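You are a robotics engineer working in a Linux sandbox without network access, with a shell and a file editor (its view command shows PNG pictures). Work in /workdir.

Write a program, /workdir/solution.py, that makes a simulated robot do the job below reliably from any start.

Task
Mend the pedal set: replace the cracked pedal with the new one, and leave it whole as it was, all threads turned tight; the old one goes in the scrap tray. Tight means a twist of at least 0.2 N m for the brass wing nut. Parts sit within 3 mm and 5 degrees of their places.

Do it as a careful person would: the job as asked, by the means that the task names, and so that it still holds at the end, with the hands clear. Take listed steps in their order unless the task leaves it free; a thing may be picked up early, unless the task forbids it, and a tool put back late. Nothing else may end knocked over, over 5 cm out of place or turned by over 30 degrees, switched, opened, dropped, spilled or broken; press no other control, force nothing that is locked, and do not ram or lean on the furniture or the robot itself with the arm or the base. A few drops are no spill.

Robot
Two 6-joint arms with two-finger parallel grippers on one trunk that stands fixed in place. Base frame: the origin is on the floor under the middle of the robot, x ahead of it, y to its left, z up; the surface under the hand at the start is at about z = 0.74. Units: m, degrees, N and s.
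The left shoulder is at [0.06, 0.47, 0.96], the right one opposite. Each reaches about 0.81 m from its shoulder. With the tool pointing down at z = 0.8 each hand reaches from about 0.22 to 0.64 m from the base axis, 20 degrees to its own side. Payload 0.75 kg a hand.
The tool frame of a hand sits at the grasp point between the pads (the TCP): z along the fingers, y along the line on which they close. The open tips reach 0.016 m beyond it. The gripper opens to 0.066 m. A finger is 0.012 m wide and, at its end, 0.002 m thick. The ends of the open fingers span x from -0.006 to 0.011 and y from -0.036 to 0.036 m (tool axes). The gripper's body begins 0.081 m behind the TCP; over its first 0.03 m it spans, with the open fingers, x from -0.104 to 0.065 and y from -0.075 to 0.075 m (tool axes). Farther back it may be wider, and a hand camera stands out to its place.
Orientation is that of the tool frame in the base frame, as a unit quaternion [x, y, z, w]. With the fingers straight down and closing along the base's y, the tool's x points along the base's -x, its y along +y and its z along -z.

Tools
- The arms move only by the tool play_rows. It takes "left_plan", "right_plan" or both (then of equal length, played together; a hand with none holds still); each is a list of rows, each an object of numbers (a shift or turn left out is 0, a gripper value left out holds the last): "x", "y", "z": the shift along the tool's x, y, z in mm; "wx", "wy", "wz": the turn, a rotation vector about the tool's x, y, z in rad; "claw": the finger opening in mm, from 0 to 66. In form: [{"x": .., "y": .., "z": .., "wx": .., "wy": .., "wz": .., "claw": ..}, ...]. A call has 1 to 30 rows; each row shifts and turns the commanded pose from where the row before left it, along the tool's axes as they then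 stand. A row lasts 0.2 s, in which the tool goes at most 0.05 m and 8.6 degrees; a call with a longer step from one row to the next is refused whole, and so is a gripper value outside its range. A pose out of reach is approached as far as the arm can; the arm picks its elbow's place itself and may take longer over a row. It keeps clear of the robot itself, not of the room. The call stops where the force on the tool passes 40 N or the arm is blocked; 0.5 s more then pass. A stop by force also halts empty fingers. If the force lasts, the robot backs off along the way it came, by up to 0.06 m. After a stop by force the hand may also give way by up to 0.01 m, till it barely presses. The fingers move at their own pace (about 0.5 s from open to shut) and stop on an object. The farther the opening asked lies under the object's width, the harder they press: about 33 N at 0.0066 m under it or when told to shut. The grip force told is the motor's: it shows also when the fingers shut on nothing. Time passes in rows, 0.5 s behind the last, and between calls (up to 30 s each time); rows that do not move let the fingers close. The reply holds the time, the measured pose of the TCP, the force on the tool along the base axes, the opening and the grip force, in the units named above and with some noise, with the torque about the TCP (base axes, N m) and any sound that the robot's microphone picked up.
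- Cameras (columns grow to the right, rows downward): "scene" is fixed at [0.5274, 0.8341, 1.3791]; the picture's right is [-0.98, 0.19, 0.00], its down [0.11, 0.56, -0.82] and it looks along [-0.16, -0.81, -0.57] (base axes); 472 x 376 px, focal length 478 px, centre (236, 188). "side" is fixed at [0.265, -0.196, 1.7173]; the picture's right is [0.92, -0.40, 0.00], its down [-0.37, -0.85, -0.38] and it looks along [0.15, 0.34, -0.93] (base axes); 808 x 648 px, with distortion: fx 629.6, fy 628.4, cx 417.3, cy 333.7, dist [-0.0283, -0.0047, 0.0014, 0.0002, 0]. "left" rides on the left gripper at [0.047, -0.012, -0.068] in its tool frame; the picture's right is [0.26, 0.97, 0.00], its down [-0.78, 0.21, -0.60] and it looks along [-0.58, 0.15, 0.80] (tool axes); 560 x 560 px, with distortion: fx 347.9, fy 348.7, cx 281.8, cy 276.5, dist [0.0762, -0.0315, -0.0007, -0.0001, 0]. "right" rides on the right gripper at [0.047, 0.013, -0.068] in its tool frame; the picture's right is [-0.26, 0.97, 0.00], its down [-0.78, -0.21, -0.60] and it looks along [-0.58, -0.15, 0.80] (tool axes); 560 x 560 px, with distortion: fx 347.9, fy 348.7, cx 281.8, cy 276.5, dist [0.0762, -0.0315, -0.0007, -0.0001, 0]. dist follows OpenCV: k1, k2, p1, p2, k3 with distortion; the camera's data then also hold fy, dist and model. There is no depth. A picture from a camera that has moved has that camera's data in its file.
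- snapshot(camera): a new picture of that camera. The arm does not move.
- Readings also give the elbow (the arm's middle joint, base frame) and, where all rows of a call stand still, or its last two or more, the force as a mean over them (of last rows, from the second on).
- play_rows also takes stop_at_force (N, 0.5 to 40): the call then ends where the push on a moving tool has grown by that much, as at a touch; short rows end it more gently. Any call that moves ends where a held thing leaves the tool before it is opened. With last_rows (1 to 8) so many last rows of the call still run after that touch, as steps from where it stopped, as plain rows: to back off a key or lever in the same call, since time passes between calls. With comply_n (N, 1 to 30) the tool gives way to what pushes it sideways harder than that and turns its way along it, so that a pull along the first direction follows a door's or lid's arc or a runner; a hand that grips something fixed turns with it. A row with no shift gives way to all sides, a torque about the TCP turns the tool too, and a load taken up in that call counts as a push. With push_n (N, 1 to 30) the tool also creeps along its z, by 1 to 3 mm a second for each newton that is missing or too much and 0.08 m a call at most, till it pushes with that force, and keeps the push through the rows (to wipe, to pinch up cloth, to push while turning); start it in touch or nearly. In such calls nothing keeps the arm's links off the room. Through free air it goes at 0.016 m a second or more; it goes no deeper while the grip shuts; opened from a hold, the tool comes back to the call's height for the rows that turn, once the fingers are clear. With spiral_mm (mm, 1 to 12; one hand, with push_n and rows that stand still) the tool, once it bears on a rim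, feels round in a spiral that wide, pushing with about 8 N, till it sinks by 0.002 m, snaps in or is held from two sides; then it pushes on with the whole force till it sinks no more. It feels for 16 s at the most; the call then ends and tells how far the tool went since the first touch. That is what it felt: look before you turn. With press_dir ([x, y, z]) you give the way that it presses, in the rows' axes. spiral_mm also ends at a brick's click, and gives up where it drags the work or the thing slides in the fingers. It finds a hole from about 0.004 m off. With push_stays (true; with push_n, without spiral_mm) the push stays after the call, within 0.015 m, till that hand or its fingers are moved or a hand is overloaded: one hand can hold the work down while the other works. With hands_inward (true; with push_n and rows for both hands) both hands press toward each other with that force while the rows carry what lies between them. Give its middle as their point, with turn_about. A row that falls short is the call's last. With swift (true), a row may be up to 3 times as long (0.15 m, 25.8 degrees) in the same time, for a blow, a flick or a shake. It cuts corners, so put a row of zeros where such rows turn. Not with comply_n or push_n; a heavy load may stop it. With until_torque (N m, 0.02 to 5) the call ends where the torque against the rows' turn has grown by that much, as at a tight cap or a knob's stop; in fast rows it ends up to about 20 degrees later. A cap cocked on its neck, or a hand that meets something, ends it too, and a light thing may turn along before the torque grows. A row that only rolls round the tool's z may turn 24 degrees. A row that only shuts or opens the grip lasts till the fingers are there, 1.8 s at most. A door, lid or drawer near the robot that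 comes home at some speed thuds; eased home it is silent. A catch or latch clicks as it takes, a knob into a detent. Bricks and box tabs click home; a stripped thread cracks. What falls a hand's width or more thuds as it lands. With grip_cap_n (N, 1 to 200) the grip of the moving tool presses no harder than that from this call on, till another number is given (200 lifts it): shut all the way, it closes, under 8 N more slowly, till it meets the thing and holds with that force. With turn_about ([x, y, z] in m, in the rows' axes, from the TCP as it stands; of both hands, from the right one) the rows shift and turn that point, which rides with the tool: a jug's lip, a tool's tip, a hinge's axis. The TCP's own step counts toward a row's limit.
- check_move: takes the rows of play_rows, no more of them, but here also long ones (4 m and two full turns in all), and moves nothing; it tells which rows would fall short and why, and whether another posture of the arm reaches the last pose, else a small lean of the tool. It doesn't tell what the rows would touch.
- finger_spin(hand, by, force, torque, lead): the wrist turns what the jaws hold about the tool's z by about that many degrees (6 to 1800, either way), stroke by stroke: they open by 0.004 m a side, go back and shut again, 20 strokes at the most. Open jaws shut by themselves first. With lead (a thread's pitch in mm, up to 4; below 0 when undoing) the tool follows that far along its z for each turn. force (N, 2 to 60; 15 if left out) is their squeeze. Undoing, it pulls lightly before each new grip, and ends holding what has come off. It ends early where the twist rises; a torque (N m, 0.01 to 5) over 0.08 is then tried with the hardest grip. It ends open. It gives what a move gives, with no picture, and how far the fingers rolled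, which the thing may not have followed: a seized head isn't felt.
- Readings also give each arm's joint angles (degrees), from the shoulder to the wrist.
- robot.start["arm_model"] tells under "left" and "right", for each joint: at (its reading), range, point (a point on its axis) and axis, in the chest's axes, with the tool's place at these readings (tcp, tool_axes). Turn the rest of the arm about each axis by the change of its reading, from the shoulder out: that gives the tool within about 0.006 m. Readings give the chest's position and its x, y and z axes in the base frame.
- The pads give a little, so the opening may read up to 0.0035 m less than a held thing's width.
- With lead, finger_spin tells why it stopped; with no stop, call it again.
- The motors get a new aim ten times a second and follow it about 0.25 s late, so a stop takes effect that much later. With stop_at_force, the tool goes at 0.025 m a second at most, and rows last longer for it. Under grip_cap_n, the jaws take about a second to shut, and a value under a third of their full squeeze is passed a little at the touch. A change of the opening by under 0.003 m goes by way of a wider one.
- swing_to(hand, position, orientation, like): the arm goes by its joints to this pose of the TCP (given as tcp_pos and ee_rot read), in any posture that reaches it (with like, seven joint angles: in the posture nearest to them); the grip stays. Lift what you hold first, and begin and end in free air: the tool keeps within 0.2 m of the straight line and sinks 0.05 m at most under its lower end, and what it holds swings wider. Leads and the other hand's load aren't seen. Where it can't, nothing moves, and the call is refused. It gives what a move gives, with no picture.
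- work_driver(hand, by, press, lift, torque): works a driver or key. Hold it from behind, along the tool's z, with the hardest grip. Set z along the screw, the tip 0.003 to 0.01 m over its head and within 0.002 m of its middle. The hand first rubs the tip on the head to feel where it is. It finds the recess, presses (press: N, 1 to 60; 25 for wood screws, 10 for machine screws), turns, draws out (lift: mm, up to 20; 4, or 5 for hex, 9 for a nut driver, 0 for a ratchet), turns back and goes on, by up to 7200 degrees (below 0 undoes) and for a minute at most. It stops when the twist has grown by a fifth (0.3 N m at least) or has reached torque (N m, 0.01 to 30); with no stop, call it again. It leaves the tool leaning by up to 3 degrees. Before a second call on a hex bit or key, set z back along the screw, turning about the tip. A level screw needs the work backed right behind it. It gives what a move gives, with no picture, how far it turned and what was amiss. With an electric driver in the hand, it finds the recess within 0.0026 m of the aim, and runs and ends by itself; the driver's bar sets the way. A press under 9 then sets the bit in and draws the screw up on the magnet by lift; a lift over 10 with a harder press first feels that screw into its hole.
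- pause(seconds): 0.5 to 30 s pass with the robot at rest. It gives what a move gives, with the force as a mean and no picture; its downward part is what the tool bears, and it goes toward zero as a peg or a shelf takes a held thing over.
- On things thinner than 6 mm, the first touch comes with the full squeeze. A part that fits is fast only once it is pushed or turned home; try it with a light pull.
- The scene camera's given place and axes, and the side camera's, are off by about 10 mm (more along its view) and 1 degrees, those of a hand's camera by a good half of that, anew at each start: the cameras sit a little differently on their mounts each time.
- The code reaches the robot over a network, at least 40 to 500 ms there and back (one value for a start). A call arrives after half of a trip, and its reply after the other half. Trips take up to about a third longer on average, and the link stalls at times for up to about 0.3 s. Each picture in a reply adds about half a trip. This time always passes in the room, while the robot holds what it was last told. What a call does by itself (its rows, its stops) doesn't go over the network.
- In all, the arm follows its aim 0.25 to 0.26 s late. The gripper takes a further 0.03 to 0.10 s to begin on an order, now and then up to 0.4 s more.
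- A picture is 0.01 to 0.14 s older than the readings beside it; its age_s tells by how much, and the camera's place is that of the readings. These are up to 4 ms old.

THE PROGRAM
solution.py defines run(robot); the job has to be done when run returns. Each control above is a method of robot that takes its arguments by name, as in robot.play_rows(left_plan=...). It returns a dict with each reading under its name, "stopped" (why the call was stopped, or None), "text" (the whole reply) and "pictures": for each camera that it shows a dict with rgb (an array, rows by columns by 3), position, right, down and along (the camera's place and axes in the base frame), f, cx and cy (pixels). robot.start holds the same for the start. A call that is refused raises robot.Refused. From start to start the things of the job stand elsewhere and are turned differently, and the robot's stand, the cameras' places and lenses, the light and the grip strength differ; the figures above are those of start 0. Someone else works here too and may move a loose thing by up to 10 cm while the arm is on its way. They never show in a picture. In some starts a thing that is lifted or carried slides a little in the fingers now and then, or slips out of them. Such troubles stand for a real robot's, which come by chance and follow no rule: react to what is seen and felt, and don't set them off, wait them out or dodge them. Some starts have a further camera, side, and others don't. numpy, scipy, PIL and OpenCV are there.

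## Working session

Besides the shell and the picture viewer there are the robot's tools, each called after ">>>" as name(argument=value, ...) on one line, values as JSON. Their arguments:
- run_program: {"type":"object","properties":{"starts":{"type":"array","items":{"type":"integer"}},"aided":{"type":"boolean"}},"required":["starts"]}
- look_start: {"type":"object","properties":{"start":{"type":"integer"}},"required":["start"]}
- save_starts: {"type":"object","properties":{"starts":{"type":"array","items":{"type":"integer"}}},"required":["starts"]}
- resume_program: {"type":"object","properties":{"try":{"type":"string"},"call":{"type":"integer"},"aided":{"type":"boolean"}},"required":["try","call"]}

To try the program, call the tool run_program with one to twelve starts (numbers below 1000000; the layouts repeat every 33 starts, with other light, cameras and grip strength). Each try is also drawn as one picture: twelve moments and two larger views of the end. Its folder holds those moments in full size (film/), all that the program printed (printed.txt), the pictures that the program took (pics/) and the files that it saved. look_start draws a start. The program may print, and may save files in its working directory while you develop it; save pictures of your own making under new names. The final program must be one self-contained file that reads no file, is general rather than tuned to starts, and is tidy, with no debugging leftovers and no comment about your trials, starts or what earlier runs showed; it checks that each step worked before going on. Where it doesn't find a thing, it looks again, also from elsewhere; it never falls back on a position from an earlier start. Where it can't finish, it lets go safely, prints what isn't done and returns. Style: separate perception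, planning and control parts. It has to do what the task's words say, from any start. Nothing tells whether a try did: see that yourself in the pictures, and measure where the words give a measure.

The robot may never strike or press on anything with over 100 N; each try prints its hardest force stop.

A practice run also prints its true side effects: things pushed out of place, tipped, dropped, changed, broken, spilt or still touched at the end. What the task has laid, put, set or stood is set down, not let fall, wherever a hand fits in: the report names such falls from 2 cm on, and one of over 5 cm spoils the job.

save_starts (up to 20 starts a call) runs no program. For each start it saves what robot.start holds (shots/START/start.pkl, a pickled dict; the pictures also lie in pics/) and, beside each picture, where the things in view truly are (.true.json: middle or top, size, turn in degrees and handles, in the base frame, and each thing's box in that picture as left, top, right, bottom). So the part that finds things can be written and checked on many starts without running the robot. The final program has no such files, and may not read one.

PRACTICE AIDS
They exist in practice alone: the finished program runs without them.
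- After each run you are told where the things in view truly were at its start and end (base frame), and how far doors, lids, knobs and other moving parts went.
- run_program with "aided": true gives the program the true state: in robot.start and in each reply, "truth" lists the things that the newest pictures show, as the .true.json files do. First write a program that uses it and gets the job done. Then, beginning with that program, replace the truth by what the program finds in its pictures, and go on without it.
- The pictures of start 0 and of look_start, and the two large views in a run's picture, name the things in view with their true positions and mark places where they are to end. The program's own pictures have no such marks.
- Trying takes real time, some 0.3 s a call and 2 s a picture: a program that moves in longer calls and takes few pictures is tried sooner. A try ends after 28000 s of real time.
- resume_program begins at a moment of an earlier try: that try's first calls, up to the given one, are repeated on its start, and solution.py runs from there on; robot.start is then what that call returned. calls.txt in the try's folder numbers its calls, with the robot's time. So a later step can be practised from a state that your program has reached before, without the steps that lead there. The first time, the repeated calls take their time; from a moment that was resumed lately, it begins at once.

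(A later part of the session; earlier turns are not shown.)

View /workdir/v/m.png

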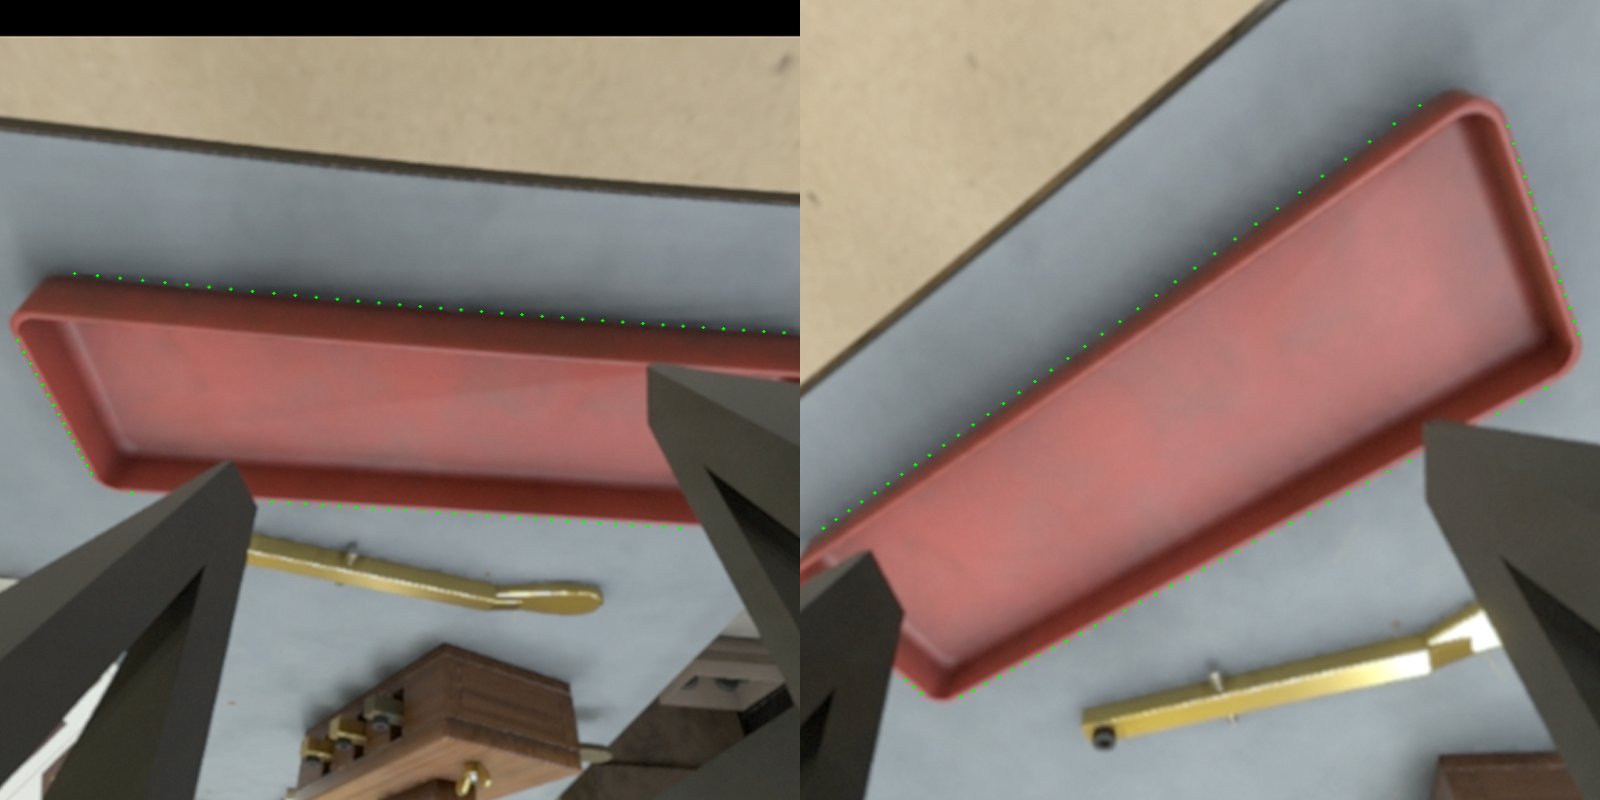

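```bash
cd /workdir && ls && wc -l src/*.py *.py
```

```text
build.py
ctl.py
dev.py
devlib.py
e.py
fing.py
fing2.py
fing3.py
fm.pkl
fr.npy
fr.py
g.npy
g1.pkl
g1.py
g2.pkl
g2.py
g3.py
g4.pkl
g4.py
geo.py
mont.py
nom.pkl
pics
reach.py
runs
shots
solution.py
src
start0
t1.py
t10.py
t11.py
t12.py
t13.py
t14.py
t2.py
t3.py
t4.py
t5.py
t6.py
t7.py
t8.py
t9.py
tab.py
v
vis.py
vl.py
x28.py
xl.py
xlib.py
   134 src/a_geometry.py
   228 src/b_vision.py
    69 src/c_models.py
    53 src/d_hand_eye.py
   151 src/m_arm.py
    15 build.py
    61 ctl.py
    63 dev.py
    46 devlib.py
    11 e.py
    27 fing.py
    65 fing2.py
    41 fing3.py
    22 fr.py
    10 g1.py
     6 g2.py
     5 g3.py
    30 g4.py
   131 geo.py
    13 mont.py
    16 reach.py
   731 solution.py
     9 t1.py
    11 t10.py
    20 t11.py
    11 t12.py
    27 t13.py
    13 t14.py
     8 t2.py
    20 t3.py
     7 t4.py
     7 t5.py
    18 t6.py
    17 t7.py
    45 t8.py
    14 t9.py
    15 tab.py
    32 vis.py
    13 vl.py
     3 x28.py
    33 xl.py
    62 xlib.py
  2313 total
```

```bash
cd /workdir && cat src/a_geometry.py src/b_vision.py
```

```text
# ======================================================================================
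# Geometry
# ======================================================================================

UP = np.array([0.0, 0.0, 1.0])
DOWN_AXES = np.diag([-1.0, 1.0, -1.0])
rad = np.radians


def unit(v):
    v = np.asarray(v, float)
    return v / np.maximum(np.linalg.norm(v, axis=-1, keepdims=True), 1e-12)


def norm(v):
    return float(np.linalg.norm(v))


def wrap(angle, period=2 * np.pi):
    return (angle + period / 2) % period - period / 2


def rotation(vector):
    return cv2.Rodrigues(np.asarray(vector, float))[0]


def rotvec(R):
    return Rotation.from_matrix(R).as_rotvec()


def frame(R=None, p=(0, 0, 0)):
    T = np.eye(4)
    T[:3, 3] = p
    if R is not None:
        T[:3, :3] = R
    return T


def shift(x=0.0, y=0.0, z=0.0):
    return frame(None, (x, y, z))


def level(x, y, z, yaw):
    """The frame of a thing that stands upright."""
    return frame(rotation([0, 0, yaw]), (x, y, z))


def downward(p, yaw=0.0, pitch=0.0):
    """A tool pose with the fingers down; a positive pitch leans the wrist toward `yaw`."""
    return frame(rotation([0, 0, yaw]) @ rotation([0, pitch, 0]) @ DOWN_AXES, p)


def twist(v):
    return frame(rotation(v[3:6]), v[:3])


def untwist(T):
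    return np.r_[T[:3, 3], rotvec(T[:3, :3])]


def inv(T):
    return frame(T[:3, :3].T, -T[:3, :3].T @ T[:3, 3])


def apply(T, points):
    return np.asarray(points, float) @ T[:3, :3].T + T[:3, 3]


def yaw_of(T):
    return float(np.arctan2(T[1, 0], T[0, 0]))


def tilt_of(T):
    return float(np.arccos(np.clip(T[2, 2], -1, 1)))


def blend(A, B, t):
    """The pose a share `t` of the way from A to B."""
    turn = rotvec(A[:3, :3].T @ B[:3, :3])
    return frame(A[:3, :3] @ rotation(turn * t), A[:3, 3] + t * (B[:3, 3] - A[:3, 3]))


class Chain:
    """Kinematics of one arm, from the model in robot.start."""

    JOINTS = [0, 1, 3, 4, 5, 6]

    def __init__(self, model, chest):
        pick = self.JOINTS
        self.axes = unit(np.array(model["axis"])[pick]) @ chest[:3, :3].T
        self.points = apply(chest, np.array(model["point"])[pick])
        self.zero = rad(model["at"])[pick]
        self.limits = rad(model["range"])[pick]
        axes = Rotation.from_matrix(np.array(model["tool_axes"]).T).as_matrix()
        self.tool = chest @ frame(axes, model["tcp"])
        self.shoulder = self.points[1]
        self.span = norm(self.points[2] - self.points[1]) + norm(self.points[4] - self.points[2])
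        self.hand_length = norm(self.tool[:3, 3] - self.points[4])
        self.roll_sense = np.sign(self.axes[5] @ self.tool[:3, 2])

    def forward(self, q, jacobian=False):
        T, axes, points = np.eye(4), [], []
        for axis, point, angle in zip(self.axes, self.points, q - self.zero):
            axes.append(T[:3, :3] @ axis)
            points.append(T[:3, :3] @ point + T[:3, 3])
            R = rotation(axis * angle)
            T = T @ frame(R, point - R @ point)
        T = T @ self.tool
        if not jacobian:
            return T
        return T, np.vstack([np.cross(axes, T[:3, 3] - points).T, np.array(axes).T])

    def inverse(self, T, q):
        """The joint angles for T that are reached from `q`."""
        q = q.copy()
        for _ in range(40):
            F, J = self.forward(q, True)
            error = np.r_[T[:3, 3] - F[:3, 3], rotvec(T[:3, :3] @ F[:3, :3].T)]
            if abs(error).max() < 2e-6:
                break
            step = np.linalg.solve(J.T @ J + 1e-7 * np.eye(6), J.T @ error)
            q += step / max(1.0, abs(step).max() / 0.5)
            q[2] = max(q[2], 0.02)
        return q

    def roll_to(self, q, T):
        """`q` with the last joint turned so that the tool's x is nearest to that of T."""
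        return q + np.eye(6)[5] * self.roll_sense * yaw_of(inv(self.forward(q)) @ T)

    def stretch(self, T):
        """The distance from the shoulder to the wrist, less the most it can be."""
        return norm(apply(T, [0, 0, -self.hand_length]) - self.shoulder) - self.span


# ======================================================================================
# Perception: pictures, outline models and fitting one to the other
# ======================================================================================

BRIGHTER = unit([1, 1, 1])
BLUER = unit([-1, 0, 1])
ANY = np.zeros(3)


def sample(image, uv):
    """The image at real-valued pixel places of any array shape."""
    uv = np.asarray(uv, np.float32)
    flat = uv.reshape(-1, 2)
    count = len(flat)
    grid = np.concatenate([flat, np.zeros((1024 - count % 1024, 2), np.float32)])
    values = cv2.remap(image, grid.reshape(-1, 1024, 2), None, cv2.INTER_LINEAR,
                       borderMode=cv2.BORDER_REPLICATE)
    return values.reshape((-1,) + image.shape[2:])[:count].reshape(uv.shape[:-1] + image.shape[2:])


class View:
    """One picture with its lens and its camera's pose (camera to base)."""

    def __init__(self, picture):
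        self.rgb = picture["rgb"]
        self.focal = np.array([picture["f"], picture.get("fy", picture["f"])])
        self.centre = np.array([picture["cx"], picture["cy"]])
        self.dist = np.array(picture.get("dist", np.zeros(5)), float)
        axes = np.stack([picture["right"], picture["down"], picture["along"]], 1)
        self.pose = frame(Rotation.from_matrix(axes).as_matrix(), picture["position"])
        self.image = cv2.GaussianBlur(self.rgb.astype(np.float32), (0, 0), 0.7)
        self.clear()

    def clear(self):
        self.free = np.zeros(self.rgb.shape[:2], np.float32)
        self.free[3:-3, 3:-3] = 1

    def pixels(self, points):
        """Pixel places of points in camera axes."""
        z = np.maximum(points[..., 2], 1e-3)
        x, y = points[..., 0] / z, points[..., 1] / z
        k1, k2, p1, p2, k3 = self.dist
        r2 = np.minimum(x * x + y * y, 2.0)
        gain = 1 + r2 * (k1 + r2 * (k2 + r2 * k3))
        bent = np.stack([x * gain + 2 * p1 * x * y + p2 * (r2 + 2 * x * x),
                         y * gain + p1 * (r2 + 2 * y * y) + 2 * p2 * x * y], -1)
        return bent * self.focal + self.centre

    def project(self, points):
        return self.pixels(apply(inv(self.pose), points))

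    def hide(self, outline, margin=4):
        """Leave the inside of a pixel polygon out of all further measuring."""
        mask = np.zeros(self.free.shape, np.uint8)
        cv2.fillPoly(mask, [np.clip(outline, -5000, 5000).astype(np.int32)], 1)
        self.free *= 1 - cv2.dilate(mask, np.ones((2 * margin + 1,) * 2, np.uint8))

    def edges(self, uv, normal, reach, contrast, count=3):
        """The strongest edges along each normal: their offsets in pixels, and the trust in them."""
        steps = np.arange(-reach - 2.5, reach + 2.51, 0.5)
        line = uv[:, None] + steps[None, :, None] * normal[:, None]
        side = np.c_[-normal[:, 1], normal[:, 0]][:, None]
        profile = sum(sample(self.image, line + k * side) for k in (-1.2, 0, 1.2)) / 3
        slope = np.linalg.norm(profile[:, 2:] - profile[:, :-2], axis=2)
        before, at, after = slope[:, 1:-3], slope[:, 2:-2], slope[:, 3:-1]
        change = np.log((profile[:, 6:] + 10) / (profile[:, :-6] + 10))
        strength = np.where(contrast.any(1)[:, None], (change * contrast[:, None]).sum(2),
                            np.linalg.norm(change, axis=2) * 0.6)
        strength = strength * ((at > before) & (at >= after))
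        offset = steps[3:-3] + 0.25 * (before - after) / np.minimum(before - 2 * at + after, -1e-6)
        best = np.argsort(-strength, 1)[:, :count]
        strength = np.take_along_axis(strength, best, 1)
        rank = np.where(contrast.any(1)[:, None], strength / np.maximum(strength[:, :1], 0.01), 1)
        trust = np.clip(strength / 0.25, 0, 1) * (strength > 0.045) * rank
        return np.take_along_axis(offset, best, 1), trust


class Shape:
    """Points on the edges of a thing, with the two faces that meet at each, and its solids.

    An edge is used where it is an outline (one face seen), a `crease` also where both are
    seen. `contrast` tells how the colour changes from the inside out, if that is known.
    """

    def __init__(self):
        self.table = np.zeros((0, 18))
        self.solids = []

    def add(self, points, tangent, face_a, face_b, bevel=0.0, crease=False, contrast=ANY,
            weight=1.0):
        count = len(points)
        columns = [np.broadcast_to(v, (count, 3))
                   for v in (points, unit(tangent), unit(face_a), unit(face_b), contrast)]
        extra = np.broadcast_to([bevel, crease, weight], (count, 3))
        self.table = np.vstack([self.table, np.hstack(columns + [extra])])

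    def line(self, start, end, face_a, face_b, step=0.005, **kind):
        start, end = np.array(start, float), np.array(end, float)
        count = max(1, int(round(norm(end - start) / step)))
        points = start + ((np.arange(count) + 0.5) / count)[:, None] * (end - start)
        self.add(points, end - start, face_a, face_b, **kind)

    def prism(self, outline, low, high, parts="tb", **kind):
        """Top (t), upright (s) and bottom (b) edges over an anticlockwise outline."""
        outline = np.array(outline, float)
        along = unit(np.roll(outline, -1, 0) - outline)
        faces = np.c_[along[:, 1], -along[:, 0], np.zeros(len(outline))]
        for i, (a, b) in enumerate(zip(outline, np.roll(outline, -1, 0))):
            if "t" in parts:
                self.line([*a, high], [*b, high], faces[i], UP, **kind)
            if "b" in parts:
                self.line([*a, low], [*b, low], faces[i], -UP, **kind)
            if "s" in parts:
                self.line([*a, low], [*a, high], faces[i - 1], faces[i], **kind)

    def box(self, low, high, parts="tsb", **kind):
        (x0, y0, z0), (x1, y1, z1) = low, high
        self.prism([(x0, y0), (x1, y0), (x1, y1), (x0, y1)], z0, z1, parts, **kind)
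        self.solids.append(np.array([low, high], float))

    def ring(self, centre, radius, count, hole=False, face=UP, **kind):
        angle = np.arange(count) * 2 * np.pi / count
        out = np.c_[np.cos(angle), np.sin(angle), np.zeros(count)]
        self.add(np.array(centre) + radius * out, np.cross(UP, out), face, -out if hole else out,
                 **kind)

    def include(self, other, T=np.eye(4), edges=True):
        """Take in another shape, shifted or turned by right angles; its solids at least."""
        if edges:
            table = other.table.copy()
            table[:, :12] = (table[:, :12].reshape(-1, 4, 3) @ T[:3, :3].T).reshape(-1, 12)
            table[:, :3] += T[:3, 3]
            self.table = np.vstack([self.table, table])
        self.solids += [np.sort(apply(T, solid), 0) for solid in other.solids]
        return self

    def hidden(self, points, eye):
        """Which of the points lie behind one of the solids."""
        if not self.solids or not len(points):
            return np.zeros(len(points), bool)
        low, high = np.array(self.solids).transpose(1, 0, 2)[:, :, None]
        ray = unit(eye - points)
        ray = np.where(abs(ray) < 1e-9, 1e-9, ray)
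        a, b = (low + 0.0006 - points) / ray, (high - 0.0006 - points) / ray
        near, far = np.minimum(a, b).max(2), np.maximum(a, b).min(2)
        return ((near < far) & (far > 0.002) & (near < norm(eye - points[0]))).any(0)

    def outline(self, view, to_camera):
        """The edge points that the view shows: points, pixels, outward normals, table rows."""
        eye = inv(to_camera)[:3, 3]
        t = self.table
        ray = unit(eye - t[:, :3])
        a, b = (ray * t[:, 6:9]).sum(1), (ray * t[:, 9:12]).sum(1)
        rim = a * b < 0
        keep = rim | ((t[:, 16] > 0) & (a > 0))
        t, ray, rim = t[keep], ray[keep], rim[keep]
        corner = t[:, 6:9] + t[:, 9:12]
        out = unit(np.cross(t[:, 3:6], ray))
        lean = np.where(rim, (out * corner).sum(1), (out * t[:, 9:12]).sum(1))
        out *= np.where(lean < 0, -1, 1)[:, None]
        points = t[:, :3] + t[:, 15:16] * (np.where(rim[:, None], out, unit(corner)) - corner)
        in_camera = apply(to_camera, points)
        uv = view.pixels(in_camera)
        along = unit(view.pixels(apply(to_camera, points + 1e-4 * t[:, 3:6])) - uv)
        normal = np.c_[along[:, 1], -along[:, 0]]
        outward = view.pixels(apply(to_camera, points + 1e-4 * out)) - uv
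        normal *= np.where((outward * normal).sum(1) < 0, -1, 1)[:, None]
        seen = (sample(view.free, uv) > 0.9) & (in_camera[:, 2] > 0.02)
        seen[seen] = ~self.hidden(t[seen, :3], eye)
        return points[seen], uv[seen], normal[seen], t[seen]


class Fit(NamedTuple):
    x: np.ndarray         # the fitted numbers
    share: float          # how much of the outline in sight lies on an edge
    count: int            # how many points do
    spread: np.ndarray    # standard deviation of each number
    shares: list          # the share in each view


def refine(views, shapes, place, start, prior, reaches=(10, 6, 4, 2.5, 2), mean=None,
           jitter=(0.0003, 0.0012)):
    """Fit numbers x so that the shape, placed by place(x, view) in camera axes, lies on edges.

    `prior` is the standard deviation of x about `mean`; each view may also be off by `jitter`.
    """
    if isinstance(shapes, Shape):
        shapes = [shapes] * len(views)
    size = len(start)
    x = np.r_[start, np.zeros(6 * len(views))]
    centre = np.r_[start if mean is None else mean, np.zeros(6 * len(views))]
    stiffness = 1 / np.r_[prior, np.tile(np.repeat(jitter, 3), len(views))] ** 2

    def placed(values, k):
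        return twist(values[size + 6 * k:size + 6 * k + 6]) @ place(values[:size], views[k])

    for reach in reaches:
        found = []
        for k, (view, shape) in enumerate(zip(views, shapes)):
            points, uv, normal, rows = shape.outline(view, placed(x, k))
            offset, strength = view.edges(uv, normal, reach, rows[:, 12:15])
            T = place(x[:size], view)
            chain = np.stack([untwist(place(x[:size] + 1e-6 * e, view) @ inv(T)) / 1e-6
                              for e in np.eye(size)], 1)
            found.append((points, uv, normal, offset, strength, rows[:, 17], chain))
        for scale in (reach / 2, reach / 3, reach / 4, reach / 5):
            H, g, hits = np.diag(stiffness), stiffness * (centre - x), []
            for k, (points, uv, normal, offset, strength, weight, chain) in enumerate(found):
                P = apply(placed(x, k), points)
                gap = offset - ((views[k].pixels(P) - uv) * normal).sum(1)[:, None]
                score = strength / (1 + (gap / scale) ** 2)
                pick = np.arange(len(P)), score.argmax(1)
                gap, w = gap[pick], score[pick] * weight / max(scale, 0.6) ** 2
                hits.append((abs(gap) < 1.2) & (strength[pick] > 0))
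                slope = normal * views[k].focal / P[:, 2:]
                slope = np.c_[slope, -(slope * P[:, :2]).sum(1) / P[:, 2]]
                J6 = np.c_[slope, np.cross(P, slope)]
                J = np.c_[J6 @ chain, J6]
                columns = np.r_[np.arange(size), size + 6 * k + np.arange(6)]
                H[np.ix_(columns, columns)] += J.T @ (J * w[:, None])
                g[columns] += J.T @ (w * gap)
            x = x + np.linalg.solve(H, g)
    every = np.concatenate(hits)
    return Fit(x[:size], float(every.sum() / max(len(every), 1)), int(every.sum()),
               np.sqrt(np.diag(np.linalg.inv(H)))[:size],
               [float(h.sum() / max(len(h), 1)) for h in hits])
```

```bash
cd /workdir && cat src/c_models.py src/d_hand_eye.py src/m_arm.py
```

```text
# ======================================================================================
# Perception: what the things look like
# ======================================================================================

# A finger's outline against the picture, as (x, distance out from the pad, z) in tool axes:
# across the tip, back along the pad's far side, and back along the near outer side.
FINGER_EDGES = np.array([[[0.0069, 0.0001, 0.0166], [-0.0041, 0.0001, 0.0163]],
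                         [[-0.0022, 0.0001, 0.0158], [-0.0254, 0.0065, -0.0482]],
                         [[0.0080, 0.0025, 0.0158], [0.0175, 0.0225, -0.0312]]])
FINGER_TIP = 0.016
BENCH = 0.74

# The pedal set in its own frame: x to the player's right, y to the back, z up from the bench.
HALF_LENGTH, HALF_WIDTH = 0.125, 0.0675
RIM_TOP, COVER_TOP, HANDLE_TOP = 0.056, 0.072, 0.0944
STUDS = np.array([[-0.092, 0.018], [0.092, 0.018]])
PEDAL_SLOTS = (-0.06, 0.0, 0.06)


def camera_mount(hand):
    """Where a hand's camera is meant to sit (camera to tool)."""
    side = 1 if hand == "right" else -1
    along = unit([-0.5770, -0.1526 * side, 0.8023])
    right = unit([-0.1526 * side, 0.5770, 0])
    return frame(np.stack([right, np.cross(along, right), along], 1),
                 [0.0474, 0.0125 * side, -0.0675])


def finger_edges(width, side):
    edges = FINGER_EDGES.copy()
    edges[..., 1] = side * (edges[..., 1] + width / 2)
    return edges


def finger_shape(width):
    shape = Shape()
    for side in (-1, 1):
        tip, far, near = finger_edges(width, side)
        inward = np.array([0, -side, 0])
        for edge, out, first, last, count in ((tip, inward, 0.15, 0.85, 6),
                                              (far, inward, 0.04, 1.0, 24),
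                                              (near, np.array([1, 0, 0]), 0.04, 1.0, 20)):
            points = edge[0] + np.linspace(first, last, count)[:, None] * (edge[1] - edge[0])
            facing = unit([0.047, 0, -0.068] - points)
            shape.add(points, edge[1] - edge[0], facing, out, crease=True,
                      contrast=BRIGHTER)
    return shape


def cover_shape():
    shape = Shape()
    shape.box([-HALF_LENGTH, -HALF_WIDTH, RIM_TOP], [HALF_LENGTH, HALF_WIDTH, COVER_TOP], "t",
              bevel=0.0025, contrast=BLUER, step=0.006)
    shape.box([-0.046, -0.019, COVER_TOP], [0.046, 0.019, HANDLE_TOP], "")
    for x in (-0.026, 0.026):
        shape.ring([x, 0, HANDLE_TOP], 0.0108, 24, hole=True, crease=True, contrast=-BRIGHTER)
    return shape


def closed_shape():
    shape = cover_shape()
    shape.box([-HALF_LENGTH, -HALF_WIDTH, 0.0003], [HALF_LENGTH, HALF_WIDTH, RIM_TOP], "sb",
              bevel=0.001, contrast=BLUER, step=0.006)
    for x in PEDAL_SLOTS:
        shape.box([x - 0.009, -0.09, 0.03], [x + 0.009, 0.094, 0.046], "")
        shape.box([x - 0.02 + 0.2 * x, -0.153, 0.03], [x + 0.02 + 0.2 * x, -0.09, 0.042], "")
    return shape


# ======================================================================================
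# Perception: finding the cameras on the hands, and the joints' true zero
# ======================================================================================


def find_mount(hand, views, width):
    """Where the hand's camera truly sits (camera to tool), from the open fingers' outline."""
    meant, shape = camera_mount(hand), finger_shape(width)
    for view in views:
        view.clear()
    points, _, normal, _ = shape.outline(views[0], inv(meant))
    steps = np.arange(-0.02, 0.0201, 0.001)
    moves = np.stack(np.meshgrid(steps, steps, steps[::2]), -1).reshape(-1, 3)
    uv = views[0].pixels(apply(inv(meant), points)[None] - moves[:, None])
    bright = np.mean([np.log(view.image.max(2) + 8) for view in views], 0)
    bright = cv2.GaussianBlur(bright, (0, 0), 2.5)
    inside = sample(views[0].free, uv)
    step = np.clip(sample(bright, uv + 5 * normal) - sample(bright, uv - 5 * normal), -0.3, 0.6)
    score = (step * inside).sum(1) / np.maximum(inside.sum(1), 60)

    def mount(x):
        return meant @ twist(x)

    fit = refine(views, shape, lambda x, view: inv(mount(x)),
                 np.r_[moves[score.argmax()], 0, 0, 0], [0.007] * 3 + [0.007] * 3,
                 mean=np.zeros(6), jitter=(1e-6, 1e-6))
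    return mount(fit.x), fit


def hide_fingers(view, mount, width):
    for side in (-1, 1):
        _, far, near = finger_edges(width, side)
        t = np.linspace(0, 1, 12)[:, None]
        far = view.pixels(apply(inv(mount), far[0] + 1.1 * t * (far[1] - far[0])))
        near = view.pixels(apply(inv(mount), near[0] + 1.5 * t * (near[1] - near[0])))
        border = [[2500 * side, near[-1, 1]], [2500 * side, 3000], [far[-1, 0], 3000]]
        view.hide(np.vstack([far[::-1], near, border]))


def find_offsets(chain, mount, offsets, views, shape, thing):
    """The joints' offsets from their readings, from views of one thing on the bench."""
    def standing(x):
        return level(x[6], x[7], BENCH, x[8])

    def place(x, view):
        return inv(chain.forward(view.joints + x[:6]) @ mount) @ standing(x)

    start = np.r_[offsets, thing[:2, 3], yaw_of(thing)]
    fit = refine(views, shape, place, start, np.r_[rad([0.4, 0.3, 0.3, 1.5, 1.5, 1.5]), 1, 1, 1],
                 reaches=(26, 18, 12, 8, 5, 3, 2), mean=np.r_[np.zeros(6), start[6:]])
    return fit.x[:6], standing(fit.x), fit


# ======================================================================================
# Control: one arm
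# ======================================================================================

OPEN = 0.066
ROW_KEYS = ("x", "y", "z", "wx", "wy", "wz")


class Stuck(Exception):
    """The job cannot go on."""


class Arm:
    """Knows where its tool truly is, and allows for the sag and friction of its soft joints."""

    def __init__(self, robot, hand):
        self.robot, self.hand = robot, hand
        chest = frame(np.array(robot.start["chest axes"]).T, robot.start["chest position"])
        self.chain = Chain(robot.start["arm_model"][hand], chest)
        self.offsets = np.zeros(6)
        self.mount = camera_mount(hand)
        self.slack = np.zeros(6)
        self.take(robot.start)

    def take(self, reply):
        def told(name):
            return reply[f"{self.hand}_{name}"]

        read = frame(Rotation.from_quat(told("ee_rot")).as_matrix(), told("tcp_pos"))
        self.joints = self.chain.inverse(read, rad(told("joint angles"))[Chain.JOINTS])
        self.width = told("gripper_width")
        self.force, self.torque = np.array(told("force")), np.array(told("wrist_torque"))
        self.stopped = reply.get("stopped")

    @property
    def pose(self):
        return self.chain.forward(self.joints + self.offsets)

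    def play(self, rows, **options):
        self.take(self.robot.play_rows(**{self.hand + "_plan": rows}, **options))

    def claw(self, width, **options):
        self.play([{"claw": 1000 * width}], **options)

    def look(self):
        view = View(self.robot.snapshot(camera=self.hand)["pictures"][self.hand])
        view.joints = self.chain.inverse(view.pose @ inv(camera_mount(self.hand)), self.joints)
        view.width = self.width
        return self.settle(view)

    def settle(self, view):
        """Give the view the camera's pose as best known, and leave the fingers out of it."""
        view.tool = self.chain.forward(view.joints + self.offsets)
        view.pose = view.tool @ self.mount
        view.clear()
        hide_fingers(view, self.mount, view.width)
        return view

    def solve(self, T):
        """The joint readings at which the tool truly is at T."""
        seed = self.joints + self.offsets
        turned = self.chain.forward(seed)
        z = T[:3, 2]
        lean = rotation(np.cross(turned[:3, 2], z) / max(0.5, np.sqrt((1 + turned[:3, 2] @ z) / 2)))
        q = self.chain.inverse(frame(lean @ turned[:3, :3], T[:3, 3]), seed)
        q = self.chain.inverse(T, self.chain.roll_to(q, T)) - self.offsets
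        q[5] = wrap(q[5])
        return q

    def margin(self, T):
        """How far the pose is from being out of reach; 0.01 m counts as much as 5 degrees."""
        if self.chain.stretch(T) > 0:
            return -self.chain.stretch(T)
        q = self.solve(T)
        room = np.minimum(q - self.chain.limits[:, 0], self.chain.limits[:, 1] - q).min()
        return min(-self.chain.stretch(T), room * 0.01 / rad(5))

    def path(self, T, step):
        """Joint readings along the straight way to T; the last joint turns evenly."""
        start, goal = self.pose, self.solve(T)
        swing = np.arccos(np.clip(start[:3, 2] @ T[:3, 2], -1, 1))
        roll = goal[5] - self.joints[5]
        count = int(np.ceil(max(norm(T[:3, 3] - start[:3, 3]) / step, swing / rad(6.5), 1e-3,
                                np.hypot(abs(roll) + abs(goal[0] - self.joints[0]), swing)
                                / rad(6.5))))
        q, way = self.joints + self.offsets, []
        for t in np.arange(1, count + 1) / count:
            now = self.chain.forward(q)
            z = unit(start[:3, 2] + t * (T[:3, 2] - start[:3, 2]))
            there = start[:3, 3] + t * (T[:3, 3] - start[:3, 3])
            q = self.chain.inverse(frame(rotation(np.cross(now[:3, 2], z)) @ now[:3, :3], there), q)
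            q[5] = self.joints[5] + self.offsets[5] + t * roll
            way.append(q - self.offsets)
        way[-1] = goal
        return way

    def lag(self, q):
        """How far the joints' aims lie from their readings at rest: middle and half range."""
        arm = norm((apply(self.chain.forward(q), [0, 0, -0.15]) - self.chain.shoulder)[:2])
        return (rad([0, -2.3 * arm, -0.55, 0, 0, 0]),
                rad([0.27, 1.5 * arm, 0.43, 0.18, 0.13, 0.4]))

    def follow(self, way, lead=1.0, **options):
        """Play a list of joint readings; `lead` is the share of the friction's play taken up."""
        while way and not self.play_part(way[:24], lead, options):
            way = way[24:]

    def play_part(self, way, lead, options):
        q, before, slack = self.joints, self.joints, self.slack.copy()
        sag, band = self.lag(q)
        aim, rows = self.chain.forward(q + sag + slack), []
        for goal in way:
            sag, band = self.lag(goal)
            push = np.clip((goal - q) / rad(0.12), -1, 1)
            slack = np.clip(slack + lead * (push * band - abs(push) * slack), -band, band)
            q, last, aim = goal, aim, self.chain.forward(goal + sag + slack)
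            move = untwist(inv(last) @ aim)
            parts = int(max(norm(move[:3]) / 0.049, norm(move[3:]) / rad(8.4))) + 1
            for k in range(parts):
                part = untwist(inv(blend(last, aim, k / parts)) @ blend(last, aim, (k + 1) / parts))
                rows.append(dict(zip(ROW_KEYS, map(float, np.r_[1000 * part[:3], part[3:]]))))
        for k in range(0, len(rows), 30):
            self.play(rows[k:k + 30], **options)
            if self.stopped:
                self.slack[:] = 0
                return True
        seen = np.clip(slack + q - self.joints, -band, band)
        moved = self.joints - before
        sure = 0.7 * np.clip((abs(moved) - rad(0.15)) / rad(0.3), 0, 1)
        self.slack = seen + sure * (np.where(slack * moved > 0, np.sign(moved) * band, seen) - seen)
        return False

    def miss(self, T):
        error = untwist(inv(self.pose) @ T)
        return max(norm(error[:3]), 0.06 * norm(error[3:]))

    def go(self, T, within=None, step=0.03, **options):
        """Go straight to T, and with `within` correct until the tool is that near."""
        self.follow(self.path(T, step), **options)
        for _ in range(4 if within else 0):
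            if self.stopped or self.miss(T) < within:
                break
            self.follow(self.path(T, step), lead=0.7, **options)

    def roll(self, angle, **options):
        """Turn the last joint alone, about the tool's z."""
        count = int(abs(angle) / rad(22)) + 1
        self.play([{"wz": angle / count}] * count, **options)
        self.slack[5] = self.lag(self.joints)[1][5] * np.sign(angle) * self.chain.roll_sense
```

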